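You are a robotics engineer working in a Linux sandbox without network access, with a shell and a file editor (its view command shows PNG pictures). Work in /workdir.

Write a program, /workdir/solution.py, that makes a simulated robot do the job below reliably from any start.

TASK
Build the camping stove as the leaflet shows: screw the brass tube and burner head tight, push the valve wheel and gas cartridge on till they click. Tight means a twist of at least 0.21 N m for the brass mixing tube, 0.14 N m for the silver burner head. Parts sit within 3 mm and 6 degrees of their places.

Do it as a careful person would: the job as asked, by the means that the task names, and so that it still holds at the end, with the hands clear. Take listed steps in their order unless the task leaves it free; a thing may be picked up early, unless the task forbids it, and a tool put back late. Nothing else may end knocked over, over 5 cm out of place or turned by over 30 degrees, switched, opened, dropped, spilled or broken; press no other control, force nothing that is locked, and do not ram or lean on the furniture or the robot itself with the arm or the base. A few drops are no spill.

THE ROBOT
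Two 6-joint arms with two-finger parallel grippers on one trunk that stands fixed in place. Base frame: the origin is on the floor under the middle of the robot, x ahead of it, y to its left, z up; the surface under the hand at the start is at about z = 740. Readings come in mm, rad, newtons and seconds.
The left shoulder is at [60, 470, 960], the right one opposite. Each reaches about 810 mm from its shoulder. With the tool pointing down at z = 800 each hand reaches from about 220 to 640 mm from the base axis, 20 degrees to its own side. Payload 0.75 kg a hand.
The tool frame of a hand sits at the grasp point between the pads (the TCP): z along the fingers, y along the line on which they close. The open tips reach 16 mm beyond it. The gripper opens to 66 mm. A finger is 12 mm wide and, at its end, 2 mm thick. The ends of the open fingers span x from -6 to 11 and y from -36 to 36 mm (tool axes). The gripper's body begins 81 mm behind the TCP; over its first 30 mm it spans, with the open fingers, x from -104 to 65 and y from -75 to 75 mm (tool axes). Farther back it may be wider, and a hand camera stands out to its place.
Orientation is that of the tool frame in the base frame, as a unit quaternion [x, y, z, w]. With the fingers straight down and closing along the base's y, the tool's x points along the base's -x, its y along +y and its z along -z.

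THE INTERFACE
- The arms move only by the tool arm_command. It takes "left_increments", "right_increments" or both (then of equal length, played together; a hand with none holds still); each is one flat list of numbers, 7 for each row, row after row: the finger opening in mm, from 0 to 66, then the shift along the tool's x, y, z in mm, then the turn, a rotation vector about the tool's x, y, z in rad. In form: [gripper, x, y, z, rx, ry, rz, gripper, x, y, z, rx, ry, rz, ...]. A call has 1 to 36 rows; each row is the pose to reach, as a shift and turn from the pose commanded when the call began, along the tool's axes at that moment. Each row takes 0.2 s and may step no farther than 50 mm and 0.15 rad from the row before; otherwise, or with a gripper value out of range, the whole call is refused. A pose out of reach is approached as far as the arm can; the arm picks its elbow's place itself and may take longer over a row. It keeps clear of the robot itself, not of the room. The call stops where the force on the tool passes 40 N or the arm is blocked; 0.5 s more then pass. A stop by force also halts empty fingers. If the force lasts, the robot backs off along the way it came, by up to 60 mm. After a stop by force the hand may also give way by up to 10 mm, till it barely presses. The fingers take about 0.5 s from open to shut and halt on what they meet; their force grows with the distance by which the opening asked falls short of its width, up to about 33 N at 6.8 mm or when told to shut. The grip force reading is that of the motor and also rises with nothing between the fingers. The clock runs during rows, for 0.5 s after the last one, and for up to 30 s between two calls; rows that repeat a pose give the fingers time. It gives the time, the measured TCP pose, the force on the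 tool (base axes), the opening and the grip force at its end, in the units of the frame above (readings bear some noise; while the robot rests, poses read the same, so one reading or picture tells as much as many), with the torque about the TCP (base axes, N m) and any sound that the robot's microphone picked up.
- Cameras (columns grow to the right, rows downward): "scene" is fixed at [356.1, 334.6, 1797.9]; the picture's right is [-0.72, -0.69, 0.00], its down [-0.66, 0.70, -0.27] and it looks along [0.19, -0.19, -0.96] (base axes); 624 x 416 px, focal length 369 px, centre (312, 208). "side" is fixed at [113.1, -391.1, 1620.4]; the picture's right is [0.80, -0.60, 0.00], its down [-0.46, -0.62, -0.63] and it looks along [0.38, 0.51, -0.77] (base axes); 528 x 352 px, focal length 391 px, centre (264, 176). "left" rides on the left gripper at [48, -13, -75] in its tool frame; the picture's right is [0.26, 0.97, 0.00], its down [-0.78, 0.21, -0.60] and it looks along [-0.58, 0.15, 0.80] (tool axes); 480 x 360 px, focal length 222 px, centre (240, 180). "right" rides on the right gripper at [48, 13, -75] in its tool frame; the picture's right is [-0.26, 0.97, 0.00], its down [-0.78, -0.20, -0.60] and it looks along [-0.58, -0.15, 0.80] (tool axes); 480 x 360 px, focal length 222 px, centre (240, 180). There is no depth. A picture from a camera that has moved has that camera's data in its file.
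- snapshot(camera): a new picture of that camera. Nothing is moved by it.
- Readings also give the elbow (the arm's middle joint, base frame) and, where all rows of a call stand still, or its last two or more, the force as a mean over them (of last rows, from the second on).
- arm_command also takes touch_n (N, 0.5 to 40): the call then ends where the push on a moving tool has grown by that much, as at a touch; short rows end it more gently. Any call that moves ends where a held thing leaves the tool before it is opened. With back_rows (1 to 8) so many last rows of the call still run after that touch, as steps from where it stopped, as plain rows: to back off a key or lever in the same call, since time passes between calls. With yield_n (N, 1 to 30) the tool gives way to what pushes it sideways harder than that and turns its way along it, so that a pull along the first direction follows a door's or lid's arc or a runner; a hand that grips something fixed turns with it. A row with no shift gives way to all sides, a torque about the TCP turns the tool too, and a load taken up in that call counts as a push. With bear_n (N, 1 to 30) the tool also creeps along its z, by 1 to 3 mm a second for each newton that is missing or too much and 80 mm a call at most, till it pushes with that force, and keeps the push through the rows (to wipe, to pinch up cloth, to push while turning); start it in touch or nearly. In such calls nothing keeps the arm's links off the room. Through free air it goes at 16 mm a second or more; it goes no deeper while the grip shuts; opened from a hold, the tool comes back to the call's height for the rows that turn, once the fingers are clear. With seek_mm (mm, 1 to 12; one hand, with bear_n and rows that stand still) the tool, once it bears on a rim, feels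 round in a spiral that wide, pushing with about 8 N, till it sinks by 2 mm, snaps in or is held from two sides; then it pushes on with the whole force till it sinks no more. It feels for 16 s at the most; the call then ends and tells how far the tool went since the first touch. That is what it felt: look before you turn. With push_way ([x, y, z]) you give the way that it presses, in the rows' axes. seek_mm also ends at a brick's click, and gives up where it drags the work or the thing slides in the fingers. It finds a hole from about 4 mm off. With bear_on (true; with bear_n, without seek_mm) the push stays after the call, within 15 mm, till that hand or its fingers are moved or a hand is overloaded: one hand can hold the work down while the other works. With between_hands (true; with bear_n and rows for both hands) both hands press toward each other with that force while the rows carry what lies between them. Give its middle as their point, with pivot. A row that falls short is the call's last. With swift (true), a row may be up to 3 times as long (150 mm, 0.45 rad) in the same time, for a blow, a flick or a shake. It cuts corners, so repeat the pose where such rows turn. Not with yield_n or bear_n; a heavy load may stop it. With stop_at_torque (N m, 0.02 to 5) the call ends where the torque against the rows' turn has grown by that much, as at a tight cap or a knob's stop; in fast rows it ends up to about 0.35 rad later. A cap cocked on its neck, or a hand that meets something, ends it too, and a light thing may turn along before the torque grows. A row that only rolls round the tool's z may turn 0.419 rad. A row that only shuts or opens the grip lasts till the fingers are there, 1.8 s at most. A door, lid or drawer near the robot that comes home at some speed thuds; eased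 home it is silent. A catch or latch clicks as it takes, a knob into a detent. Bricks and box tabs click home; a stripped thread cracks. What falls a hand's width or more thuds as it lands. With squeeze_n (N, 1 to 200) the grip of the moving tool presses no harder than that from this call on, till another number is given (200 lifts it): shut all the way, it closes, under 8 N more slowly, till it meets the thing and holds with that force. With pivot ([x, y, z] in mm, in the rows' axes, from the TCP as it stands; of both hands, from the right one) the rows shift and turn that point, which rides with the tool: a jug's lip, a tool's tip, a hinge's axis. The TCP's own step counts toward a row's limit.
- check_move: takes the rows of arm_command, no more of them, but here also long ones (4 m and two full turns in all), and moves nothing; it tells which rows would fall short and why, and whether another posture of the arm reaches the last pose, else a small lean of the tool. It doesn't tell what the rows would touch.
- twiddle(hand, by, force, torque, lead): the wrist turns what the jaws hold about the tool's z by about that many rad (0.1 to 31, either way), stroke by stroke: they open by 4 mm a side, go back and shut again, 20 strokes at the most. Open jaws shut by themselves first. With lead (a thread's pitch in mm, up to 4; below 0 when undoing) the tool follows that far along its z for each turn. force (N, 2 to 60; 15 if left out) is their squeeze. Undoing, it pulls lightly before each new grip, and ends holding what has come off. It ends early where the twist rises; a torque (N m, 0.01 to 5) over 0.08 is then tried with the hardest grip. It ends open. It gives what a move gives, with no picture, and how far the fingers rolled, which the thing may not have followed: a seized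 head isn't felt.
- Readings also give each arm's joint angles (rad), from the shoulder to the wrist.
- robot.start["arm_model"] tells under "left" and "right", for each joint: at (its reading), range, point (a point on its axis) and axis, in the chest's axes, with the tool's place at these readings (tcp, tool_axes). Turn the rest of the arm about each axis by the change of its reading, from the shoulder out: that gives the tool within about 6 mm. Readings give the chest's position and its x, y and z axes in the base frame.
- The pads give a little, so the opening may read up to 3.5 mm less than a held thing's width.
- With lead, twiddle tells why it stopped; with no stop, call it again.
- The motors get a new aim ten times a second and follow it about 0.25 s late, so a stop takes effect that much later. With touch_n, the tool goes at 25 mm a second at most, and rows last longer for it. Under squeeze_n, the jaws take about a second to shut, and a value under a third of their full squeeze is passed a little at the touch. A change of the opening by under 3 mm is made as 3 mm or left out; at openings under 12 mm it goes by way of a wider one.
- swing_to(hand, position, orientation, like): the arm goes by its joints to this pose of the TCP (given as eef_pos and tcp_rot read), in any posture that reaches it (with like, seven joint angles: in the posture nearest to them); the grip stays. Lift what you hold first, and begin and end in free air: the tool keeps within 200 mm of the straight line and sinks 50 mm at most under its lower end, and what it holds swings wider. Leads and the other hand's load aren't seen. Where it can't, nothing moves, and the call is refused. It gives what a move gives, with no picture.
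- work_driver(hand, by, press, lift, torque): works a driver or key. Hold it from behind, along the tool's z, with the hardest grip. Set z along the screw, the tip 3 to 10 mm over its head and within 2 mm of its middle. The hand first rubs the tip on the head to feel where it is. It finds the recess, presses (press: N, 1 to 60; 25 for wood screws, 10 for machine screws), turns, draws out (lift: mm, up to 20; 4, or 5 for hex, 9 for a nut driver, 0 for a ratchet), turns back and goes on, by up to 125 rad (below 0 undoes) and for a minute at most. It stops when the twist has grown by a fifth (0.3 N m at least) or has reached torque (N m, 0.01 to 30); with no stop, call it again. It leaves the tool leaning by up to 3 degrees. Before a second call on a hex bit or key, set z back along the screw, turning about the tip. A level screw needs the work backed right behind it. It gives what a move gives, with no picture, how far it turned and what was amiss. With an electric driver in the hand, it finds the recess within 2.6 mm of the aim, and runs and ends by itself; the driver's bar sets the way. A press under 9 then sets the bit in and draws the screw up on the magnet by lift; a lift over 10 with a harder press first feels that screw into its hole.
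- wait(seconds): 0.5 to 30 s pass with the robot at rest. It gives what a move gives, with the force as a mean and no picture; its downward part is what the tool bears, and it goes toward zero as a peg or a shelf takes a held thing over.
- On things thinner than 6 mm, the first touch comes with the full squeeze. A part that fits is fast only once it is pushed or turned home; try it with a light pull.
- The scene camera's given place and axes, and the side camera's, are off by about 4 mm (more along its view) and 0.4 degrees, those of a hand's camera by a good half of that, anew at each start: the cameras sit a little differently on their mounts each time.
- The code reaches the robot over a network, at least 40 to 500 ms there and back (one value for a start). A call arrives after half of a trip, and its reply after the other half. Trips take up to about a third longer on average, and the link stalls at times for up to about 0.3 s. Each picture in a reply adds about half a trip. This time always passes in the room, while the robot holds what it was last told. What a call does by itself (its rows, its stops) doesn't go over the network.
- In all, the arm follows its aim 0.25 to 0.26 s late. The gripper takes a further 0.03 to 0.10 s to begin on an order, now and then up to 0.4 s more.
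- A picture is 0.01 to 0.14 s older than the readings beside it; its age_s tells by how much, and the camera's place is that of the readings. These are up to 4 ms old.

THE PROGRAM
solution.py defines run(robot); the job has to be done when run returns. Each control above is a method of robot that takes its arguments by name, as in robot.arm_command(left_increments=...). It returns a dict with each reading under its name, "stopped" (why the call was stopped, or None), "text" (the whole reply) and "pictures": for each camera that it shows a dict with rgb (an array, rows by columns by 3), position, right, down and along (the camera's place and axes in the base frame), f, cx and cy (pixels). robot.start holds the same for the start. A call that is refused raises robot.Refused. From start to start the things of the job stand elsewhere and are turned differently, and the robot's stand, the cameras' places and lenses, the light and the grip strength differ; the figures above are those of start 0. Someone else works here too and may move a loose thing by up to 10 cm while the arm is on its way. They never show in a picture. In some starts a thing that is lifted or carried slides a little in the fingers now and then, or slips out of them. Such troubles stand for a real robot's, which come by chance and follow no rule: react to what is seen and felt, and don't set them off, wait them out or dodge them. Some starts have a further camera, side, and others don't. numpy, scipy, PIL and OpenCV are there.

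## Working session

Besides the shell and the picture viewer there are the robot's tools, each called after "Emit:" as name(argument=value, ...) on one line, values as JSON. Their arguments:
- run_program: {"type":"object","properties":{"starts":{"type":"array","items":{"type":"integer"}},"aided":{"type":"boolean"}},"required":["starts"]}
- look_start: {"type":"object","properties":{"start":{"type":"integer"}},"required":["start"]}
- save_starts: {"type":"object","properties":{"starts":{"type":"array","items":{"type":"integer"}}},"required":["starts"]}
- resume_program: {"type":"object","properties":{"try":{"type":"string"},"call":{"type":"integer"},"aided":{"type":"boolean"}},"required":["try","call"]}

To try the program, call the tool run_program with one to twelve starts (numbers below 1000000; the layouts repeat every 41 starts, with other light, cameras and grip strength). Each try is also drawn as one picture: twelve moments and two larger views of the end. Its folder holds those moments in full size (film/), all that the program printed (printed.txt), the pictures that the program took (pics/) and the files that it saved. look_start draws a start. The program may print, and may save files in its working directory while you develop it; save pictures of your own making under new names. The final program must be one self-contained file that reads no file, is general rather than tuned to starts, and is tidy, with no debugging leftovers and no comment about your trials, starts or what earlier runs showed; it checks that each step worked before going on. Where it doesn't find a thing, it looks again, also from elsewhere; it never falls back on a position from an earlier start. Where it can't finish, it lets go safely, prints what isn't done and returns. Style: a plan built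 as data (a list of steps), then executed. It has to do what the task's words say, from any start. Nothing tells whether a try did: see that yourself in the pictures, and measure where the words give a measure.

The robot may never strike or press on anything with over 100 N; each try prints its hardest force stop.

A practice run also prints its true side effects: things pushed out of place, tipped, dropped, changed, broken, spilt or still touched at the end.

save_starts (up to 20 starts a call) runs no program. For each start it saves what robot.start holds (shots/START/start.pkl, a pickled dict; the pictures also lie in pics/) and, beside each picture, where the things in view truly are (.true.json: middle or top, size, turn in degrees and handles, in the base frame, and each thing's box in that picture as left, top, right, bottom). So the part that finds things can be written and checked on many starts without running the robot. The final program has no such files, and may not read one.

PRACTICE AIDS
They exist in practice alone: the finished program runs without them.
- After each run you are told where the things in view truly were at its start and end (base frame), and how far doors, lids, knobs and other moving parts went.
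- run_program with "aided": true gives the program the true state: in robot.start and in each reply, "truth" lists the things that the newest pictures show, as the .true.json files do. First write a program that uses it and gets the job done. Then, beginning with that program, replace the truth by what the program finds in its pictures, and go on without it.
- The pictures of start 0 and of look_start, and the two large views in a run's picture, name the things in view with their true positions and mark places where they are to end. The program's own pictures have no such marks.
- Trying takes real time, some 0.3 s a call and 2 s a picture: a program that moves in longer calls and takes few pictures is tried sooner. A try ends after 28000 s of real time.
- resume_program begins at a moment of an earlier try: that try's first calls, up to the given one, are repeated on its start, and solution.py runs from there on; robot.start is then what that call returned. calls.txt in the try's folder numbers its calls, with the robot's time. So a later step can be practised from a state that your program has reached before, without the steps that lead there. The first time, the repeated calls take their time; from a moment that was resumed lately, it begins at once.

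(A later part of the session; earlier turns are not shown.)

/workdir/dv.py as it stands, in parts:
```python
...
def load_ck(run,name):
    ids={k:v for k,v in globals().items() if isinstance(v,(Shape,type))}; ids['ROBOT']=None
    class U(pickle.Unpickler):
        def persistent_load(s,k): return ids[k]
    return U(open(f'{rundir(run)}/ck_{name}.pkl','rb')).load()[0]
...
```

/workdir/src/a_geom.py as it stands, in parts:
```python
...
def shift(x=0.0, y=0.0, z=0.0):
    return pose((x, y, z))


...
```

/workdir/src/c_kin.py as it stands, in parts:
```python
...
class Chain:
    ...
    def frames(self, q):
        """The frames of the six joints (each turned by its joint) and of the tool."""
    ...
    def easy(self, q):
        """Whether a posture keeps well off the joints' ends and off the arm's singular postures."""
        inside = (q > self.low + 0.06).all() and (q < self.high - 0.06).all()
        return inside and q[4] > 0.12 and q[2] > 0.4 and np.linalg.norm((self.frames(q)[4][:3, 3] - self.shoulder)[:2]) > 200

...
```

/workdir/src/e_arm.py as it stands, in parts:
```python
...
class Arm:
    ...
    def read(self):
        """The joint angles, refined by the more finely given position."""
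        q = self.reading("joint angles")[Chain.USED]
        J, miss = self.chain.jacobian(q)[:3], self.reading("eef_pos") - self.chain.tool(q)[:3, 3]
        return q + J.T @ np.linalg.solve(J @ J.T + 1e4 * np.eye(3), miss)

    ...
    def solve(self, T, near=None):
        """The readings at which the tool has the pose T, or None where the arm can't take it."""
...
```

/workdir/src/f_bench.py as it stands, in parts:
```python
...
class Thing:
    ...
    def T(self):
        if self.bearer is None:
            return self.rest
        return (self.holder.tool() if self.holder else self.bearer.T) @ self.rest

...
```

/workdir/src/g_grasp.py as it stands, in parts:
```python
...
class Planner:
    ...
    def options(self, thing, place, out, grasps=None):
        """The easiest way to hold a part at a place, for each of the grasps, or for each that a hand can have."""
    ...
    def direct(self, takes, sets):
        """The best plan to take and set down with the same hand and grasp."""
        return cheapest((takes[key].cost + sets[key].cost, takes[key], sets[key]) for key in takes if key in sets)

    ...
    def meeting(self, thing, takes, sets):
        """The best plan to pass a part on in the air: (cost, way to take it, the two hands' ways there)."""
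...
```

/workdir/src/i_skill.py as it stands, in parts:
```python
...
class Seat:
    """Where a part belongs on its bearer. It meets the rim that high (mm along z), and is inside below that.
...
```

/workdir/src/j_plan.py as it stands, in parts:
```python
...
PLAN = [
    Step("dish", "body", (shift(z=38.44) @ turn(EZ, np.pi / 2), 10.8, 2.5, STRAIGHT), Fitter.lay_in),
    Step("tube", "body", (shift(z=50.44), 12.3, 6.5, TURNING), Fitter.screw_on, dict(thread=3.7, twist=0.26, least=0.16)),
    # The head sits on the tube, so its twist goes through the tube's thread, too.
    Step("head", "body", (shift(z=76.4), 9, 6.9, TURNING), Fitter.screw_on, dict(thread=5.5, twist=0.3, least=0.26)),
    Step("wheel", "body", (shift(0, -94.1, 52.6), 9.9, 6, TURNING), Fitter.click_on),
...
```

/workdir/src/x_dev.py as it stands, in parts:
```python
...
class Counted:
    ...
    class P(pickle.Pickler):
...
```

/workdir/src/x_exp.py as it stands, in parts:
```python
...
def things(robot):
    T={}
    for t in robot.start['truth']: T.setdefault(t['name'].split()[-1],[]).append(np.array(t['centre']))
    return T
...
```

```bash
cd /workdir; cat src/j_plan.py src/x_dev.py src/e14.py src/e16.py; cat src/b_vis.py
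```

```text
# ---------------------------------------------------------------- the job
# Ways to coax a part over its seat's rim: (to a depth in mm, or with a force in N; amount; turn in rad).
STRAIGHT = [("depth", 6, 0), ("depth", 9, 0), ("force", 7, 0)]
TURNING = [("depth", 6, 0), ("depth", 9, -0.12), ("depth", 10, 0.12), ("depth", 10, 0), ("force", 14, 0)]
LEVEL = [("depth", 3, 0), ("force", 3, 0), ("force", 6, 0), ("force", 9, 0)]

# The leaflet's steps: the part, what bears it, its seat (pose, rim, inside, coaxing), and how it is brought home.
Step = namedtuple("Step", "part bearer seat finish options", defaults=[{}])
PLAN = [
    Step("dish", "body", (shift(z=38.44) @ turn(EZ, np.pi / 2), 10.8, 2.5, STRAIGHT), Fitter.lay_in),
    Step("tube", "body", (shift(z=50.44), 12.3, 6.5, TURNING), Fitter.screw_on, dict(thread=3.7, twist=0.26, least=0.16)),
    # The head sits on the tube, so its twist goes through the tube's thread, too.
    Step("head", "body", (shift(z=76.4), 9, 6.9, TURNING), Fitter.screw_on, dict(thread=5.5, twist=0.3, least=0.26)),
    Step("wheel", "body", (shift(0, -94.1, 52.6), 9.9, 6, TURNING), Fitter.click_on),
    *[Step(f"pot arm {k + 1}", "dish", (ARM_MOUTHS[j] @ shift(z=-11), 11, 6.3, STRAIGHT), Fitter.lay_in)
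      for k, j in enumerate((2, 0, 1))],
    *[Step(f"petal {k + 1}", "dish", (PETAL_MOUTHS[j] @ shift(z=-10), 10, 5.3, STRAIGHT), Fitter.lay_in)
      for k, j in enumerate((3, 2, 1, 0, 4, 5))],
    Step("cartridge", "body", (shift(0, -112.6, 33) @ turn(EX, np.pi / 2), 8.4, 5.5, LEVEL), Fitter.plug_in),
]


class Builder(Fitter):
    """Gets ready, carries out the steps, and deals with what goes wrong."""

    def prepare(self):
        bench = self.bench
        for arm in bench.arms:
            arm.follow([arm.parking])
        self.finder.find_board()
        self.finder.survey()
        for arm in (bench.right, bench.left):
            self.attempt(lambda: self.calibrate(arm))
        for thing in self.things.values():
            thing.landmark = thing.shape is BOARD
            if thing.shape in (PETAL, POT_ARM):
                thing.rest = pose(thing.rest[:3, 3])
        if bench.left.board[0, 3] > 490:
            first = self.finder.cameras[self.finder.fixed[0]]
            self.attempt(lambda: self.draw_near(first))

    def calibrate(self, arm):
        """Looks at the stove and the racks from several sides, to learn how the readings err."""
        bench, seen = self.bench, 0
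        bench.park(bench.other(arm))
        point = np.array([0, 50 if arm is bench.left else -30, 20])
        for heading, distance in ((0, 340), (1.0, 300), (-1.0, 290), (0, 230), (1.9, 260), (-1.9, 260), (-0.5, 200)):
            seen += bench.visit(arm, point, heading, 0.1, distance) and bench.look(arm).located
        if seen < 3:
            raise Trouble(f"the {arm.side} hand doesn't recognise the stove")

    def draw_near(self, first):
        """Swings a far board toward the robot by a rack, till the hands reach the stove's far side.

        first is where the scene camera was at first in the board's frame; the stove goes 44 mm.
        """
        bench, arm, camera = self.bench, self.bench.left, self.finder.fixed[0]
        tool, corner = pinch(ARM_RACKS[-1][:3, 3] + 3 * EZ, 0), shift(165, -500)
        bench.park(bench.right)
        arm.opening = 30.0
        self.hover(arm, tool @ shift(z=-75))
        for back in (20, 0):
            bench.look(arm)
            arm.glide(tool @ shift(z=-back), pace=0.5)
        arm.settle(tool)
        arm.grip(0)
        if not 9 < arm.gap < 16:
            raise Trouble("the fingers haven't got the board's rack")
        force, middle = 3.0, np.array([0, -34, 0])
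        try:
            while force < 25:
                picture, now = self.finder.overview(camera, slid=4)
                left = 44.5 - np.linalg.norm(put(first @ inv(now), middle) - middle)
                NOTE("pull", force, left, gap(inv(first), inv(now)) * [1, 1, 1, 57, 57, 57], gap(tool, arm.tool()) * [1, 1, 1, 57, 57, 57], arm.reading("wrist_force"))
                before = arm.tool()[:3, 3]
                if left < 2 or np.linalg.norm(before - tool[:3, 3]) > 85:
                    break
                lever, start, step = before - corner[:3, 3], tool[:3, 3] - corner[:3, 3], min(8, 1.3 * left)
                angle = np.arctan2(np.cross(start, lever)[2], start @ lever) + step / np.linalg.norm(lever)
                q = arm.solve(corner @ turn(EZ, angle) @ inv(corner) @ tool, arm.q)
                if q is None:
                    break
                arm.bear(q, force * unit(np.cross(EZ, lever)) - 3 * EZ, PADS)
                force += 2.4 * (1 - np.linalg.norm(arm.tool()[:3, 3] - before) / step)
            arm.relax()
            arm.grip(30)
        finally:
            picture, now = self.finder.overview(camera, slid=4)
            bench.shift_board(picture.given @ inv(now))
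            self.finder.cameras = {camera: now}
            for hand in bench.arms:
                hand.unsettle(2)
        arm.glide(arm.tool() @ shift(z=-75), pace=0.5, free=False)

    def carry_out(self, step):
        thing, seat = self.things[step.part], Seat(self.things[step.bearer], *step.seat)
        NOTE("STEP", step.part)
        if thing.bearer is not seat.bearer:
            way = self.fetch(thing, seat)
            self.bench.listen()
            self.insert(thing, way, seat)
        step.finish(self, thing, seat, **step.options)

    def review(self):
        """Looks the stove over from above and from two sides."""
        bench, point = self.bench, np.array([0, 0, 75.0])
        arm = min(bench.arms, key=lambda arm: arm.distance(point))
        NOTE("STEP", "review")
        bench.park(bench.other(arm))
        arm.opening = 66.0
        for heading, tilt in ((0.8, 0.2), (0, -0.4), (-0.8, 0.2)):
            if bench.visit(arm, point, heading, tilt, 190):
                seats = [(self.things[step.part], Seat(self.things[step.bearer], *step.seat)) for step in PLAN if step.bearer == "dish"]
                picture = self.sight(arm, seats[0][1])
                for thing, seat in seats:
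                    if thing.bearer is seat.bearer:
                        self.seat_fit(arm, picture, thing, seat)

    def attempt(self, action, step=None):
        """Does something, with several attempts if need be."""
        for more in reversed(range(5)):
            try:
                return action()
            except Trouble as trouble:
                NOTE("TROUBLE", trouble)
                if not more:
                    raise
                print(f"Trying again: {trouble}.")
                self.back_off(step)

    def back_off(self, step):
        """Takes the hands out of the work; what is held stays held."""
        bench = self.bench
        for arm in sorted(bench.arms, key=lambda arm: arm.held is not None):
            with suppress(Trouble):
                if arm.held:
                    seat = Seat(self.things[step.bearer], *step.seat)
                    inside = np.linalg.norm(gap(seat.T, arm.held.T)[:3]) < seat.rim + 6
                    arm.relax()
                    arm.glide(pose(25 * (seat.T[:3, 2] if inside else EZ)) @ arm.tool(), partly=True, pace=0.4, free=False)
                elif bench.clearance(arm, arm.q) < 15:
                    self.withdraw(arm, min(66, max(arm.opening, arm.gap + 18)))

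    def clear_away(self):
        """Puts down what is still held and takes the hands away."""
        for arm in self.bench.arms:
            thing = arm.held
            for T in itertools.islice(self.planner.free_spots(thing), 30) if thing else ():
                for way in self.planner.options(thing, T @ SORTS[thing.shape].rests[0], LIFT, self.planner.present(thing)).values():
                    with suppress(Trouble):
                        self.set_down(thing, way)
                if not arm.held:
                    break
            with suppress(Trouble):
                self.bench.park(arm)


def run(robot):
    builder, steps = Builder(robot), list(PLAN)
    try:
        builder.prepare()
        while steps:
            builder.attempt(lambda: builder.carry_out(steps[0]), steps[0])
            steps.pop(0)
        builder.review()
        print("The stove is built.")
    except Trouble as trouble:
        print(f"Stopping: {trouble}. Not done: {', '.join(step.part for step in steps)}.")
        builder.back_off(steps[0])
    builder.clear_away()


import pickle, time, traceback, builtins
_NF=[]
def say(*a):
    if not _NF: _NF.append(open('notes.txt','w'))
    builtins.print(*a,file=_NF[0],flush=True)
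LOG=[]; VERB=[1]; TAG=['']; BENCH=[None]; CLOCK=dict(calls=0.,pics=0.)
np.set_printoptions(precision=2,suppress=True,linewidth=170)
def TRACE(tag,arm,fit):
    say(f'  {arm.side[0] if arm else "-"} {tag} n{fit.count} sup{fit.support:.2f} z{fit.surprise:.1f}',np.r_[fit.x[:3],fit.x[3:]/DEG] if tag!='look' else (lambda g:np.r_[g[:3],g[3:]/DEG])(gap(inv(fit.start),inv(fit.T))),f'#{len(LOG)-hasattr(fit.picture,"rec")}')
    p=fit.picture; B=BENCH[0]
    if not hasattr(p,'rec'):
        p.rec=dict(rgb=p.rgb,f=p.f,fits=[],tag=TAG[0],given=p.given,t=now(),side=None); LOG.append(p.rec)
    if arm: p.rec.update(side=arm.side,q=arm.q,gap=arm.gap,cam=arm.camera(),tool=arm.tool(),otool=B.other(arm).tool(),ogap=B.other(arm).gap,things={n:t.T for n,t in B.things.items()},error=arm.error)
    p.rec['fits'].append((tag,fit.T,fit.linear(*fit.visible())[0].astype(np.float32) if fit.count>0 else np.zeros((0,2)),fit.support))
def now(): return max(x.reply["time_s"] for x in BENCH[0].arms)
def NOTE(*a):
    if a[0]=='STEP': TAG[0]=a[1]; checkpoint(WORKER[0],a[1].replace(' ',''))
    say(f'[{now():.0f}]',*[np.round(x,2) if isinstance(x,float) else x for x in a])
class Counted:
    def __init__(s,r): s._r=r; s.n=0; s.start=r.start; s.Refused=r.Refused
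    def __getattr__(s,k):
        f=getattr(s._r,k)
        def g(*a,**kw):
            t=time.monotonic(); out=f(*a,**kw); s.n+=1; CLOCK['pics' if k=='snapshot' else 'calls']+=time.monotonic()-t
            o=[l for l in out.get('text','').split('\n') if not l.startswith(('left_','right_','chest','time')) and 'joints allow' not in l and 'stops so far' not in l and l.strip()] if k!='snapshot' else []
            if o: say(f'  !! call {s.n} {k} t={out.get("time_s")}',o)
            return out
        return g
def _ids(): return {k:v for k,v in globals().items() if isinstance(v,(Shape,type))}
DONE=set(); WORKER=[None]
def checkpoint(W,name):
    while name in DONE: name+='+'
    DONE.add(name); ids={id(v):k for k,v in _ids().items()}; ids[id(W.robot)]='ROBOT'
    class P(pickle.Pickler):
        def persistent_id(s,o): return ids.get(id(o))
    P(open(f'ck_{name}.pkl','wb')).dump((W,W.robot.n)); say('CHECKPOINT',name,'call',W.robot.n)
def resume(robot,run,name):
    import glob
    ids=_ids(); ids['ROBOT']=robot
    class U(pickle.Unpickler):
        def persistent_load(s,k): return ids[k]
    W,n=U(open(glob.glob(f'/workdir/runs/{run}*/ck_{name}.pkl')[0],'rb')).load(); robot.n=n; BENCH[0]=W.bench; WORKER[0]=W
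    return W
_init=Carrier.__init__
def _i(s,r): _init(s,r); BENCH[0]=s.bench; WORKER[0]=s
Carrier.__init__=_i
final_run=run
def run(robot):
    R=Counted(robot); t0=time.monotonic()
    try: main(R)
    except Exception as e: say(traceback.format_exc()); print('CRASH',repr(e)[:200])
    pickle.dump(LOG,open('log.pkl','wb'))
    say('real',time.monotonic()-t0,'cpu',time.process_time(),CLOCK,'calls',R.n,'pics',len(LOG))
main=final_run
def main(robot):
    W=Builder(robot); W.finder.find_board()
    if np.linalg.norm(W.bench.left.board[:2,3]-[458,150])>20: return final_run(robot)
    W.prepare(); W.attempt(lambda:W.carry_out(PLAN[0]),PLAN[0]); odd=int(abs(robot.start['left_eef_pos'][0]*10))%2
    for n,step in enumerate((PLAN[4],PLAN[5],PLAN[8],PLAN[9],PLAN[10],PLAN[12])):
        thing=W.things[step.part]; seat=Seat(W.things[step.bearer],*step.seat); NOTE('STEP',step.part); true=seat.rest; skew=(7,7,7,-7,-7,4)[n]; soft=n%2
        try:
            way=W.fetch(thing,seat); arm=way.arm; thing.relabel(inv(way.turn))
            seat.rest=true@shift(z=4)@turn(EY,skew*DEG)@shift(z=-4); way.turn=np.eye(4)
            W.insert(thing,way,seat)
            arm.glide(seat.T@inv(thing.rest),pace=.2,free=False); W.push(thing,seat,5)
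            if soft:
                arm.grip(0,4); NOTE('soft',arm.gap,arm.reading('gripper_force'),gap(seat.T,thing.T)*[1,1,1,57,57,57])
                W.toward(thing,seat,(0,0),-6,pace=.15,free=False); NOTE('soft',arm.gap,arm.reading('gripper_force'))
            seat.rest=true; W.let_go(thing,seat.bearer,RACKED,seat.T); NOTE('RESULT',step.part,skew,soft); W.seat_fit(arm,W.sight(arm,seat),thing,seat)
        except Trouble as e: NOTE('TROUBLE',e); W.back_off(step); W.clear_away()
    W.review(); W.clear_away()


# ---------------------------------------------------------------- pictures
class Picture:
    """A camera picture with the means to find edges in it. Camera axes: right, down, along."""

    def __init__(self, shot):
        self.rgb = np.asarray(shot["rgb"])[..., :3]
        self.f = float(shot["f"])
        self.centre = np.array([shot["cx"] - 0.5, shot["cy"] - 0.5])
        axes = np.array([shot["right"], shot["down"], shot["along"]], float).T
        self.given = pose(shot["position"], Rotation.from_matrix(axes).as_matrix())
        self.size = np.array(self.rgb.shape[1::-1])
        self.smooth = cv2.GaussianBlur(self.rgb.astype(np.float32), (0, 0), 0.6)
        grey = self.rgb.mean(2).astype(np.float32)
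        self.grain = float(np.median(np.abs(cv2.Laplacian(grey, cv2.CV_32F)))) / 3
        self._maps = {}

    def project(self, points):
        return self.centre + self.f * points[..., :2] / np.maximum(points[..., 2:], 1.0)

    def ray(self, pixel):
        return np.r_[(np.asarray(pixel) - self.centre) / self.f, 1.0]

    def sample(self, pixels, image=None):
        pixels = pixels.astype(np.float32)
        image = self.smooth if image is None else image
        return cv2.remap(image, pixels[..., 0], pixels[..., 1], cv2.INTER_LINEAR,
                         borderMode=cv2.BORDER_REPLICATE)

    def faint(self, brightness):
        """The change per pixel that is half way to a clear edge."""
        return 1.0 + 0.7 * self.grain + 0.035 * brightness

    def edge_maps(self, blur):
        """Edge evidence for 8 directions of the edge's normal, spread over blur pixels."""
        if blur not in self._maps:
            gx, gy = (cv2.Sobel(self.smooth, cv2.CV_32F, dx, 1 - dx) / 8 for dx in (1, 0))
            xx, xy, yy = (gx * gx).mean(2), (gx * gy).mean(2), (gy * gy).mean(2)
            angle = 0.5 * np.arctan2(2 * xy, xx - yy)
            power = xx + yy
            power /= power + (1.5 * self.faint(self.smooth.mean(2))) ** 2
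            maps = []
            for k in range(8):
                m = (power * np.cos(angle - k * np.pi / 8) ** 8).astype(np.float32)
                m = cv2.GaussianBlur(m, (0, 0), blur) - cv2.GaussianBlur(m, (0, 0), 3 * blur + 3)
                maps.append(m)
            self._maps[blur] = np.array(maps)
        return self._maps[blur]

    def evidence(self, pixels, normals, blur):
        """The evidence for edges with these normals (edge, 2) at these pixels (edge, 2, trial)."""
        bins = np.rint(np.arctan2(normals[:, 1], normals[:, 0]) * 8 / np.pi).astype(int) % 8
        u, v = (np.rint(pixels[:, k]).astype(int).clip(0, self.size[k] - 1) for k in (0, 1))
        return self.edge_maps(blur)[bins[:, None], v, u]

    def edges_across(self, pixels, normals, reach):
        """Offsets and strengths (0 to 1) of the edges along each normal; strength 0 where none."""
        offsets = np.arange(-reach - 1, reach + 1.01, 0.5)
        tangents = normals[:, ::-1] * [1, -1]
        base = pixels[:, None] + offsets[:, None] * normals[:, None]
        profile = sum(self.sample(base + t * tangents[:, None]) for t in (-1.6, -0.8, 0, 0.8, 1.6)) / 5
        change = np.sqrt(((profile[:, 2:] - profile[:, :-2]) ** 2).mean(2))
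        a, b, c = change[:, :-2], change[:, 1:-1], change[:, 2:]
        peak = (b > a) & (b >= c)
        where = offsets[2:-2] + 0.25 * (c - a) / np.maximum(2 * b - a - c, 1e-6) * peak
        strength = b ** 2 / (b ** 2 + self.faint(profile[:, 2:-2].mean(2)) ** 2)
        nearby = cv2.dilate(b, np.ones((1, 11), np.uint8))
        return where, strength * peak * (b / np.maximum(nearby, 1e-6))


class Fit:
    """Fits a shape to the edges in a picture.

    The shape's pose in the camera is T @ nudge(x), where x is expected near zero with the
    covariance prior. screens lists what may hide it, as (shape, pose in the camera, margin).
    """

    def __init__(self, picture, shape, T, prior, screens=()):
        self.picture, self.shape, self.start, self.screens = picture, shape, T, screens
        self.prior = self.cov = prior
        self.stiffness = np.linalg.inv(prior)
        self.x = np.zeros(6)
        self.support, self.count = 0.0, 0

    @property
    def T(self):
        return self.start @ nudge(self.x)

    @property
    def surprise(self):
        """How many standard deviations the result lies from what was expected."""
        return np.sqrt(self.x @ self.stiffness @ self.x)

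    def visible(self):
        """The edge points in view, with their tangents."""
        picture, T = self.picture, self.T
        eye = inv(T)[:3, 3]
        points, tangents = self.shape.outline(eye)
        local = put(T, points)
        pixels = picture.project(local)
        keep = (local[:, 2] > 25) & (pixels > 4).all(1) & (pixels < picture.size - 5).all(1)
        keep &= np.abs((tangents @ T[:3, :3].T * local).sum(1)) < 0.97 * np.linalg.norm(local, axis=1)
        # Far edges are thinned to about one point in two pixels.
        density = np.minimum(1, self.shape.step * picture.f / local[keep, 2] / 2)
        keep[keep] = np.diff(np.floor(np.r_[0, np.cumsum(density)])) > 0
        keep[keep] = ~self.shape.hides(eye, points[keep])
        for other, S, margin in self.screens:
            back = inv(S)
            keep[keep] = ~other.hides(back[:3, 3], put(back, local[keep]), margin)
        self.count = int(keep.sum())
        return points[keep], tangents[keep]

    def linear(self, points, tangents):
        """The points' pixels, the normals of their edges, and how the pixels move with x."""
        project, T = self.picture.project, self.T
        pixels = project(put(T, points))
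        along = project(put(T, points + 0.01 * tangents)) - pixels
        normals = along[:, ::-1] * [1, -1] / np.maximum(np.linalg.norm(along, axis=1)[:, None], 1e-9)
        slopes = [project(put(self.start @ nudge(self.x + d), points)) - pixels for d in 1e-5 * np.eye(6)]
        return pixels, normals, np.stack(slopes, -1) / 1e-5

    def search(self, tries=600):
        """Random search over the prior, from coarse to fine, for the most edge evidence."""
        rng = np.random.default_rng(1)
        scatter = self.prior
        for blur in (10, 6, 3, 1.5):
            pixels, normals, slopes = self.linear(*self.visible())
            if self.count < 8:
                break
            if np.median(np.einsum("nij,jk,nik->n", slopes, self.prior, slopes)) < (0.7 * blur) ** 2:
                continue
            pick = rng.permutation(len(pixels))[:300]
            origin = self.x
            for _ in range(4):
                trial = rng.multivariate_normal(self.x, scatter, tries, method="eigh")
                trial[0] = self.x
                at = pixels[pick, :, None] + slopes[pick] @ (trial - origin).T
                score = self.picture.evidence(at, normals[pick], blur).sum(0) * blur / 2
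                score -= 0.02 * np.einsum("ni,ij,nj->n", trial, self.stiffness, trial)
                best = trial[np.argsort(-score)[:tries // 16]]
                self.x = best[0]
                away = best - self.x
                scatter = 0.8 * away.T @ away / len(best) + 0.2 * scatter
            scatter = scatter + 0.01 * self.prior
        return self

    def refine(self, widths=(2, 1.4, 1, 0.7, 0.7)):
        """Robust least squares on the nearest edges, in ever narrower bands."""
        for n, width in enumerate(widths):
            if n % 2 == 0:
                seen = self.visible()
            if self.count < 8:
                self.x, self.cov, self.support = np.zeros(6), self.prior, 0.0
                break
            pixels, normals, slopes = self.linear(*seen)
            where, strength = self.picture.edges_across(pixels, normals, np.ceil(2.5 * width + 1))
            J, step = np.einsum("ni,nij->nj", normals, slopes), np.zeros(6)
            for _ in range(4):
                like = (strength * np.exp(-0.5 * ((where - (J @ step)[:, None]) / width) ** 2)) ** 2
                total = like.sum(1) + 1e-9
                share = total / (total + 0.1)
                weight = share * 0.3 / width ** 2
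                self.cov = np.linalg.inv(self.stiffness + J.T @ (weight[:, None] * J))
                step = self.cov @ (J.T @ (weight * (like * where).sum(1) / total) - self.stiffness @ self.x)
            self.x = self.x + step
            self.support = share.mean()
        return self
```

```bash
cd /workdir; ls runs | tail -15; cat t19.py; cat dv.py | head -80; cat ins.py; cat vf.py
```

```text
031_start18
031_start37
031_start8
032_start42
032_start43
032_start44
032_start48
032_start49
032_start50
032_start51
032_start53
032_start56
032_start58
032_start66
032_start80
"""plates' planning per boss position: python t19.py x,y ..."""
exec(open('dv.py').read())
def NOTE(*a): pass
class Rob:
    def __init__(s,n): s.start=pickle.load(open(f'shots/{n}/start.pkl','rb'))
def setup(x,y):
    B=Bench(Rob(0)); T0=shift(x,y,755)
    if x>490: T0=T0@shift(165,-500)@turn(EZ,5.15*DEG)@shift(-165,500)
    B.shift_board(T0); T=B.things
    for a in B.arms: a.q=a.parking
    for k,X in enumerate(PETAL_RACKS): T[f'petal {k+1}'].rest=X
    for k,X in enumerate(ARM_RACKS): T[f'pot arm {k+1}'].rest=X
    return B,Planner(B),T
def seen(w):
    foot=put(inv(w.grasp),[(-8,0,0),(8,0,0)])-[48,0,-75]; return (np.abs(foot[:,0]/foot[:,2]+.17)<.22).any()
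def d(w):
    t=w.arm.tool(w.q); return f'{w.arm.side[0]}{np.degrees(np.arccos(-t[2,2])):.0f}/{w.arm.chain.stretch(w.arm.chain.tool(w.q)):.0f}{"" if seen(w) else "B"}'
if __name__=='__main__':
  for a in sys.argv[1:]:
    B,P,T=setup(*eval(a)); t0=time.time(); out=[]
    for st in PLAN[:-1]:
        t=T[st.part]; S=Seat(T[st.bearer],*st.seat)
        if SORTS[t.shape].flat:
            takes=P.takes(t); sets=P.options(t,S.T,S.out); c,_,w=P.direct(takes,sets); s=d(w)+f':{c:.1f}' if w else '--'
            if takes and sets and c>3+sum(min(w.cost for w in ws.values()) for ws in(takes,sets)):
                r,_,ws=P.meeting(t,takes,sets)
                if r+1<c: s='R'+d([w for w in sets.values() if w.arm is ws[1].arm and w.grasp is ws[1].grasp][0])+f':{r:.1f}'
            out.append(s)
        t.lay(S.bearer,FIRM,S.T)
    print(a,' '.join(f'{o:14}' for o in out),flush=True)
"""offline helpers, second generation"""
import json, pickle, glob, sys, time
for f in sorted(glob.glob('/workdir/src/[a-k]_*.py')): exec(open(f).read())
_s=open('/workdir/dev.py').read(); exec(_s[_s.index('def loadpic'):_s.index('def fitpix')])
_s=open('/workdir/ba.py').read(); exec(_s[_s.index('MOUNT='):])
np.set_printoptions(precision=2,suppress=True,linewidth=170)
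def TRACE(*a): pass
def rundir(run): return sorted(glob.glob(f'/workdir/runs/{run}*'))[-1]
def recs(run,tags=None):
    out=[]
    for i,r in enumerate(pickle.load(open(rundir(run)+'/log.pkl','rb'))):
        if tags is None or any(r['tag'].startswith(t) for t in tags):
            h,w=r['rgb'].shape[:2]
            p=Picture(dict(rgb=r['rgb'],f=r['f'],cx=w/2,cy=h/2,right=EX,down=EY,along=EZ,position=(0,0,0))); p.__dict__.update({k:v for k,v in r.items() if k not in('rgb','f')}); p.i=i; out.append(p)
    return out
def hands(p): return [(finger_shape(round(p.gap)),inv(p.cam)@p.tool,2.5)]
def label(im,t): cv2.putText(im,t,(3,12),0,.45,(255,0,255),1); return im
def showfits(ps,cols=4,s=400,crop='auto',out='/workdir/v/a.png',skip=('look',),gamma=.7):
    ims=[]
    for p in ps:
        sets=[(f[2],COL[i%5]) for i,f in enumerate(p.fits) if f[0] not in skip and len(f[2])]
        ims.append(label(draw(p,sets,s,crop if sets else None,gamma=gamma),f'{p.i} {p.tag} '+' '.join(f'{f[3]:.2f}' for f in p.fits)))
    tile(ims,cols,out)
def load_ck(run,name):
    ids={k:v for k,v in globals().items() if isinstance(v,(Shape,type))}; ids['ROBOT']=None
    class U(pickle.Unpickler):
        def persistent_load(s,k): return ids[k]
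    return U(open(f'{rundir(run)}/ck_{name}.pkl','rb')).load()[0]
def NOTE(*a): pass
"""python ins.py RUN : insertion tries per step"""
import sys,glob,re,numpy as np
rows=[]
for d in sorted(glob.glob(f'runs/{sys.argv[1]}*')):
    out=[]; cur=None
    for l in open(d+'/notes.txt'):
        m=re.match(r'\[(\d+)\] STEP (.*)',l)
        if m:
            n=m[2].replace('pot arm ','a').replace('petal ','p')[:2]
            if not cur or cur['n']!=n: cur=dict(n=n,tries=0,st=0,tilt=0,F=[]); out.append(cur)
        m=re.match(r'\[\d+\] direct \S+ stretch (\S+) tilt (\S+)',l)
        if m: cur['st'],cur['tilt']=float(m[1]),float(m[2])
        if re.match(r'\[\d+\]\s+try',l): cur['tries']+=1
        m=re.match(r'\[\d+\]\s+toward .*\[(.*?)\]$',l)
        if m and not cur['tries']: cur['F'].append(np.linalg.norm(np.array(m[1].split(),float)))
    rows+=[(c['st'],max(c['F'])) for c in out if c['F']]
    print(d.split('start')[-1],' '.join(f"{c['n']}:{c['tries']}"+(f"({c['st']:.0f},{c['tilt']:.0f})" if c['tries']>2 else '') for c in out if c['n']!='re'))
if len(sys.argv)>2:
    R=np.array(rows)
    for a,b in zip((300,500,540,560,570,580,585,590),(500,540,560,570,580,585,590,610)):
        f=R[(R[:,0]>=a)&(R[:,0]<b),1]
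        if len(f): print(a,b,len(f),'mean %.0f max %.0f'%(f.mean(),f.max()))
"""python vf.py RUN i j k ... [crop=x0,y0,x1,y1] : overlays of logged fits"""
exec(open('dv.py').read())
a=sys.argv[2:]; o=dict(x.split('=') for x in a if '=' in x); R=recs(sys.argv[1])
ps=[R[int(i)] for i in a if '=' not in i]
showfits(ps,cols=int(o.get('cols',3)),s=int(o.get('s',400)) if 'crop' not in o else float(o.get('s',3)),crop=eval(o['crop']) if 'crop' in o else 'auto',skip=o.get('skip','look,far,body').split(','))
```

```bash
cd /workdir; for s in 49 51 80; do f=$(ls -d runs/032*_$s 2>/dev/null || ls -d runs/032*$s*); echo $f; grep -n "TROUBLE\|!!" $f/notes.txt | cut -c1-330 | head -12; done
```

```text
runs/032_start49
55:  !! call 79 arm_command t=178.3 ['stopped in row 5 (left hand): the held thing left the tool; the commanded pose is now the measured one']
57:[178] TROUBLE the left hand was stopped: stopped in row 5 (left hand): the held thing left the tool; the commanded pose is now the measured one
406:  !! call 581 arm_command t=1315.6 ['heard: snap']
463:  !! call 636 arm_command t=1449.8 ["left hand out of reach, approached as far as the arm can: row 26 (row 26: the arm would meet the robot's body; short by 11.0 mm and 0.087 rad)"]
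464:[1450] TROUBLE the left hand was stopped: out of reach
468:  !! call 637 arm_command t=1459.4 ["left hand out of reach, approached as far as the arm can: row 22 (row 22: the arm would meet the robot's body; short by 5.0 mm and 0.017 rad)"]
469:[1459] TROUBLE the left hand was stopped: out of reach
473:  !! call 638 arm_command t=1469.4 ["left hand out of reach, approached as far as the arm can: row 25 (row 25: the arm would meet the robot's body; short by 7.0 mm and 0.017 rad)"]
474:[1469] TROUBLE the left hand was stopped: out of reach
478:  !! call 639 arm_command t=1473.8 ["left hand out of reach, approached as far as the arm can: row 1 (row 1: the arm would meet the robot's body; short by 7.0 mm and 0.017 rad)"]
479:[1474] TROUBLE the left hand was stopped: out of reach
483:  !! call 640 arm_command t=1478.1 ["left hand out of reach, approached as far as the arm can: row 1 (row 1: the arm would meet the robot's body; short by 6.0 mm and 0.017 rad)"]
runs/032_start51
352:  !! call 513 arm_command t=1315.3 ['heard: snap']
409:[1438] TROUBLE there is no free way for the left hand
413:[1438] TROUBLE there is no free way for the left hand
417:[1438] TROUBLE there is no free way for the left hand
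421:[1438] TROUBLE there is no free way for the left hand
425:[1438] TROUBLE there is no free way for the left hand
runs/032_start80
373:  !! call 579 arm_command t=1414.8 ['heard: snap']
432:[1529] TROUBLE there is no free way for the left hand
436:[1544] TROUBLE there is no free way for the left hand
440:[1544] TROUBLE there is no free way for the left hand
444:[1544] TROUBLE there is no free way for the left hand
448:[1544] TROUBLE there is no free way for the left hand
```

```bash
cd /workdir; cat > t20.py <<'E'
exec(open('dv.py').read())
for run in ('032_start49','032_start51','032_start80'):
    W=load_ck(run,'potarm3'); B=W.bench; P=W.planner; t=B.things['pot arm 3']; st=PLAN[6]; S=Seat(B.things[st.bearer],*st.seat)
    takes=P.takes(t); sets=P.options(t,S.T,S.out)
    print(run,B.left.board[:3,3])
    for w in sorted(takes.values(),key=lambda w:w.cost)[:8]:
        a=w.arm; F=a.chain.frames(w.q); q2=a.solve(w.T@w.grasp@shift(z=-45),w.q)
        print(' ',a.side,'%.1f'%w.cost,w.q,'wrist',F[4][:3,3].round(),'tcp',F[6][:3,3].round(),'hoverwrist',a.chain.frames(q2)[4][:3,3].round(),a.chain.easy(q2))
    c,first,stop=P.meeting(t,takes,sets); a=first.arm; F=a.chain.frames(first.q); print(' chosen',c,first.cost,first.q,F[4][:3,3].round(),F[6][:3,3].round(),F[6][:3,2], 'direct',P.direct(takes,sets)[0])
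E
OMP_NUM_THREADS=1 python t20.py; ls start0/pics; cat start0/pics/000_scene.json | head -30
```

```text
032_start49 [471.06  -4.6  761.38]
  left 0.0 [0.61 0.3  2.08 0.01 0.78 0.71] wrist [ 351.  268. 1012.] tcp [346. 269. 813.] hoverwrist [ 351.  269. 1057.] True
  left 0.0 [0.54 0.38 1.96 0.14 0.97 0.56] wrist [ 387.  272. 1009.] tcp [348. 268. 813.] hoverwrist [ 395.  273. 1053.] True
  left 0.1 [ 0.68  0.25  2.18 -0.21  0.62  0.95] wrist [ 314.  265. 1009.] tcp [345. 270. 812.] hoverwrist [ 306.  264. 1054.] True
  left 0.1 [0.49 0.47 1.84 0.23 1.15 0.48] wrist [422. 275. 999.] tcp [350. 268. 813.] hoverwrist [ 437.  277. 1041.] True
  left 0.2 [ 0.69  0.24  2.2  -0.21  0.61 -2.17] wrist [ 309.  264. 1009.] tcp [340. 270. 811.] hoverwrist [ 301.  263. 1053.] True
  left 0.2 [ 0.62  0.29  2.09  0.02  0.78 -2.42] wrist [ 345.  268. 1012.] tcp [340. 268. 813.] hoverwrist [ 345.  268. 1057.] True
  left 0.2 [ 0.76  0.22  2.28 -0.58  0.5   1.37] wrist [ 279.  261. 1000.] tcp [345. 272. 812.] hoverwrist [ 264.  260. 1043.] True
  left 0.2 [0.45 0.57 1.71 0.29 1.34 0.42] wrist [455. 278. 983.] tcp [351. 268. 812.] hoverwrist [ 477.  281. 1022.] True
 chosen 3.7573744509868954 2.593725348463879 [ 1.12  0.54  2.47 -1.84  1.03 -0.13] [166. 250. 888.] [340. 269. 792.] [ 0.87  0.1  -0.48] direct inf
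032_start51 [451.59  -1.06 757.9 ]
  left 0.0 [0.52 0.28 2.1  0.06 0.71 0.54] wrist [ 361.  299. 1013.] tcp [365. 287. 814.] hoverwrist [ 361.  299. 1058.] True
  left 0.0 [0.47 0.37 1.98 0.16 0.91 0.42] wrist [ 397.  299. 1010.] tcp [367. 285. 813.] hoverwrist [ 405.  299. 1054.] True
  left 0.0 [ 0.58  0.22  2.23 -0.12  0.52  0.75] wrist [ 324.  298. 1011.] tcp [362. 288. 815.] hoverwrist [ 316.  298. 1055.] True
  left 0.1 [0.43 0.46 1.84 0.23 1.11 0.36] wrist [ 432.  300. 1000.] tcp [369. 284. 811.] hoverwrist [ 448.  300. 1042.] True
  left 0.2 [ 0.59  0.21  2.25 -0.13  0.5  -2.38] wrist [ 318.  298. 1009.] tcp [356. 287. 814.] hoverwrist [ 310.  298. 1054.] True
  left 0.2 [ 0.53  0.27  2.13  0.07  0.7  -2.59] wrist [ 355.  298. 1013.] tcp [359. 286. 814.] hoverwrist [ 354.  298. 1058.] True
  left 0.2 [0.4  0.57 1.71 0.27 1.3  0.32] wrist [465. 301. 984.] tcp [371. 284. 809.] hoverwrist [ 488.  301. 1023.] True
  left 0.3 [0.52 0.25 2.1  0.06 0.75 0.54] wrist [ 361.  299. 1026.] tcp [365. 286. 827.] hoverwrist [ 361.  299. 1071.] True
 chosen 3.7799625587432 0.5313600561073443 [ 0.65  0.14  2.33 -0.45  0.4   1.11] [ 289.  297. 1014.] [357. 288. 827.] [ 0.34 -0.05 -0.94] direct inf
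032_start80 [519.69  49.56 752.87]
  left 0.0 [ 0.44  0.36  1.98 -0.05  0.83  0.53] wrist [ 401.  311. 1011.] tcp [399. 319. 811.] hoverwrist [ 401.  311. 1056.] True
  left 0.0 [0.39 0.45 1.85 0.05 1.03 0.43] wrist [ 437.  313. 1007.] tcp [400. 320. 811.] hoverwrist [ 445.  314. 1051.] True
  left 0.0 [ 0.49  0.29  2.11 -0.21  0.62  0.71] wrist [ 364.  309. 1008.] tcp [398. 318. 812.] hoverwrist [ 357.  308. 1052.] True
  left 0.1 [0.36 0.55 1.7  0.11 1.24 0.37] wrist [472. 316. 997.] tcp [402. 321. 810.] hoverwrist [ 488.  317. 1039.] True
  left 0.2 [ 0.5   0.28  2.14 -0.22  0.61 -2.42] wrist [ 358.  308. 1007.] tcp [391. 318. 811.] hoverwrist [ 350.  308. 1051.] True
  left 0.2 [0.33 0.66 1.56 0.15 1.45 0.34] wrist [505. 318. 981.] tcp [403. 321. 809.] hoverwrist [ 528.  320. 1020.] True
  left 0.2 [ 0.55  0.25  2.23 -0.55  0.45  1.07] wrist [ 329.  306. 1000.] tcp [397. 317. 812.] hoverwrist [ 314.  305. 1042.] True
  left 0.2 [ 0.45  0.34  2.01 -0.05  0.82 -2.6 ] wrist [ 394.  311. 1011.] tcp [392. 319. 811.] hoverwrist [ 394.  310. 1056.] True
 chosen 3.8582166266483062 2.9160058629495076 [ 0.84  0.54  2.52 -2.23  1.01 -0.07] [215. 299. 889.] [390. 304. 792.] [ 0.87  0.03 -0.48] direct inf
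000_left.json
000_left.png
000_right.json
000_right.png
000_scene.json
000_scene.png
000_side.json
000_side.png
{"position": [356.1, 334.6, 1797.9], "right": [-0.7246, -0.6891, 0.0], "down": [-0.6638, 0.698, -0.2688], "along": [0.1852, -0.1948, -0.9632], "f": 369.2, "cx": 312.0, "cy": 208.0, "age_s": 0.073}
```

View /workdir/start0/pics/000_scene.png

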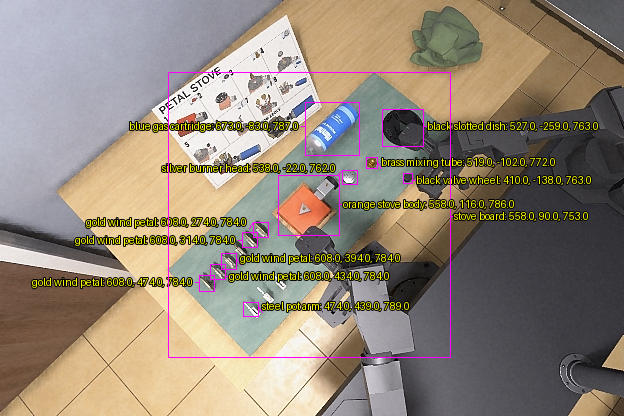

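```bash
cd /workdir; for s in 66 48 53; do f=runs/032_start$s; echo "== $f"; sed -n '/STEP cartridge/,/STEP review/p' $f/notes.txt | grep -v "look n\|body n\|board n" | cut -c1-190 | head -48; done
```

```text
== runs/032_start66
[1719] STEP cartridge
[1731] spots cartridge [  98.   -282.      0.83] [ 112.  -268.     0.7] [ 138.   -294.      0.44] [ 110.  -176.     0.4]
  r cartridge n220 sup0.52 z1.3 [-0.56  0.06  1.85 -0.03  0.07  0.  ] #121
  r cartridge n218 sup0.76 z2.5 [ 0.54  0.51 -0.64 -0.36  0.06  0.  ] #121
  r cartridge n218 sup0.56 z2.9 [-3.6   0.09  0.85 -0.08  4.59  0.  ] #121
  r cartridge n218 sup0.75 z7.1 [ 4.95  0.5  -8.45 -0.34 -4.78 -0.01] #121
[1746] direct 0.05 stretch 412.58 tilt 90.0
  r cartridge n117 sup0.86 z0.8 [ 0.37 -0.26  1.   -0.1   0.18 -0.  ] #122
  r cartridge n114 sup0.83 z0.5 [ 0.33  0.08  0.55 -0.06 -0.16 -0.  ] #123
  r cartridge n113 sup0.84 z0.2 [ 0.07  0.08  0.09  0.02 -0.12 -0.  ] #124
[1770] pick right cartridge gap 64.0 off [-0.61 -0.64  0.11 -0.09 -0.3   0.01]
  r near n114 sup0.79 z2.6 [-0.    0.61 -3.37  0.61  0.09 -0.03] #125
  r far n114 sup0.81 z1.2 [ 0.11  0.12 -4.68  0.39  0.04 -0.03] #125
[1781]   toward [0. 0.] 18.4 -> [ 0.93  1.34 19.35  0.14 -0.29 -0.3 ] [-7.4 -5.2  7.1]
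[1783]   toward [0. 0.] 13.4 -> [ 1.91  1.38 17.01  0.13 -0.12  0.05] [-8.7 -8.4  5.9]
  r near n114 sup0.79 z0.5 [ 0.18 -0.88 -0.67 -0.5  -0.11  0.01] #126
  r far n114 sup0.79 z0.2 [ 0.21 -0.95 -0.87 -0.53 -0.12  0.01] #126
[1790]   try 0 [0. 0.] [0. 0.] [ 0.91  0.27 12.03]
[1792]   toward [0. 0.] 5.4 -> [ 0.09  0.53  7.5  -0.31  0.23  0.18] [ -8.3 -10.6   5.5]
[1794]   push 3 -> [-0.3   2.1   4.74  0.5   0.42 -0.07] [ 1.1 -6.6  5.8]
[1796]   push 8 -> [-0.25  2.81  3.77  0.98  0.22 -0.42] [-11.2 -21.8   9.9]
  !! call 717 arm_command t=1797.7 ['heard: snap']
[1798]   push 10 -> [ 0.1   4.08  0.67  1.78 -0.1  -0.6 ] [ -7.5 -19.4   7.3]
CHECKPOINT review call 720
[1803] STEP review
== runs/032_start48
[1809] STEP cartridge
[1821] spots cartridge [  96.  -246.     0.7] [ 108.   -174.      0.35] [ 116.   -452.      0.31]
  r cartridge n155 sup0.84 z1.3 [-0.81  0.26  0.18 -0.17 -0.2  -0.  ] #120
  r cartridge n187 sup0.65 z2.2 [ 1.09  0.2  -2.33 -0.22  0.07  0.  ] #120
  r cartridge n155 sup0.84 z3.5 [-4.46  0.2   0.23 -0.18  4.63  0.01] #120
  r cartridge n149 sup0.47 z1.6 [ 2.3   0.06  0.16 -0.03 -1.42 -0.  ] #120
[1833] direct 0.4 stretch 442.9 tilt 75.0
  r cartridge n117 sup0.87 z0.7 [ 0.62 -0.06  0.34  0.   -0.11  0.  ] #121
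  r cartridge n111 sup0.78 z0.2 [-0.01  0.14 -0.14  0.08 -0.04 -0.  ] #122
  r cartridge n117 sup0.75 z0.6 [-0.17  0.38 -0.89  0.11  0.08 -0.  ] #123
[1855] pick right cartridge gap 63.8 off [-0.72 -0.77 -0.05  0.2  -0.04  0.07]
  r near n109 sup0.81 z4.6 [-2.73 11.7  -1.02  4.58  0.75  0.18] #124
  r far n109 sup0.83 z3.0 [-2.66 11.54 -2.4   4.46  0.7   0.18] #124
[1868]   toward [0. 0.] 18.4 -> [ 1.81  0.55 21.17 -0.35 -0.18 -0.02] [-9.4 -7.8  0.3]
[1870]   toward [0. 0.] 13.4 -> [ 2.36  0.3  14.58 -0.12 -0.34  0.33] [-8.1 -5.7  2.3]
  r near n109 sup0.78 z1.3 [-0.03 -0.44 -1.81 -0.33 -0.05  0.07] #125
  r far n110 sup0.81 z0.9 [ 0.04 -0.75 -3.21 -0.47 -0.09  0.07] #125
[1876]   try 0 [0. 0.] [0. 0.] [-0.08  0.13 11.25]
[1878]   toward [0. 0.] 5.4 -> [ 0.34  0.41  6.66 -0.12  0.11 -0.09] [-11.3  -8.8   3.4]
[1880]   push 3 -> [ 0.03  1.77  5.17  0.37  0.07 -0.23] [ -9.2 -10.5  -0.7]
[1882]   push 8 -> [-0.33  2.66  3.3   1.04  0.24 -0.36] [ -3.4 -12.    4.2]
[1884]   push 10 -> [-0.34  2.62  3.08  1.08  0.25 -0.31] [-12.2 -20.9   5.5]
[1886]   push 12 -> [-0.37  3.09  1.85  1.49 -0.02 -0.66] [-12.2 -23.2   4.4]
  !! call 756 arm_command t=1887.6 ['heard: snap']
[1888]   push 14 -> [ 0.14  4.67 -1.    2.29 -0.77 -0.98] [ -6.8 -21.1   4.6]
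CHECKPOINT review call 759
[1893] STEP review
== runs/032_start53
[1419] STEP cartridge
[1428] spots cartridge [  98.   -290.      0.73] [  94.   -240.      0.65] [ 128.   -210.      0.55] [ 138.   -288.      0.47]
  r cartridge n207 sup0.70 z1.8 [ 2.31  0.13 -1.   -0.1  -0.08 -0.  ] #125
  r cartridge n138 sup0.77 z1.6 [-1.17  0.25 -0.29 -0.22 -0.58 -0.  ] #125
  r cartridge n140 sup0.70 z5.7 [-7.2   0.01  4.08 -0.15  3.84  0.01] #125
  r cartridge n169 sup0.63 z4.3 [ 5.63  0.07 -1.47 -0.19 -4.58 -0.01] #125
[1442] direct 2.51 stretch 496.01 tilt 60.0
  r cartridge n164 sup0.80 z2.2 [ 1.44  0.93 -2.    0.48  0.41  0.  ] #126
  r cartridge n167 sup0.75 z1.0 [-0.11  0.76 -0.55  0.25 -0.15  0.  ] #127
  r cartridge n156 sup0.73 z0.8 [ 0.57 -0.25 -0.37 -0.1  -0.2   0.  ] #128
[1465] pick right cartridge gap 64.1 off [-2.06  0.78  0.72 -0.5   0.29 -0.41]
  r near n101 sup0.85 z1.5 [ 0.28  2.14  0.08  0.19 -0.28 -0.01] #129
  r far n138 sup0.63 z4.3 [  0.52   1.62 -16.96  -0.01  -0.35  -0.04] #129
[1484]   toward [0. 0.] 18.4 -> [-1.35  0.35 19.78 -0.07  0.2  -0.16] [-9.6 -9.7  4.8]
[1486]   toward [0. 0.] 13.4 -> [ 1.39  0.71 14.73  0.09  0.01  0.11] [-8.8 -9.6  3.4]
  r near n102 sup0.80 z0.3 [ 0.14  0.04 -0.11 -0.06 -0.09  0.01] #130
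  r far n108 sup0.77 z1.1 [ 0.21 -0.17 -4.36 -0.14 -0.12 -0.  ] #130
[1491]   try 0 [0. 0.] [0. 0.] [-2.64  0.27 10.05]
[1493]   toward [0. 0.] 5.4 -> [-0.9   0.28  6.82 -0.26  0.15 -0.07] [-14.3 -14.2   4.8]
[1495]   push 3 -> [0.25 1.52 5.42 0.04 0.2  0.2 ] [-2.2 -7.3  0.2]
[1496]   push 8 -> [ 0.5   1.02  4.86  0.17  0.05 -0.01] [-10.3 -17.7   5.9]
[1498]   push 10 -> [ 0.02  1.48  3.72  0.48  0.2  -0.15] [-12.7 -22.5   4.1]
[1499]   push 12 -> [ 0.67  2.12  1.58  0.8  -0.01 -0.39] [ -7.4 -19.6   5.3]
  !! call 694 arm_command t=1500.9 ['heard: snap']
[1501]   push 14 -> [ 0.91  2.6  -0.95  1.17 -0.55 -0.85] [ -7.  -20.2   5.3]
CHECKPOINT review call 697
[1506] STEP review
```

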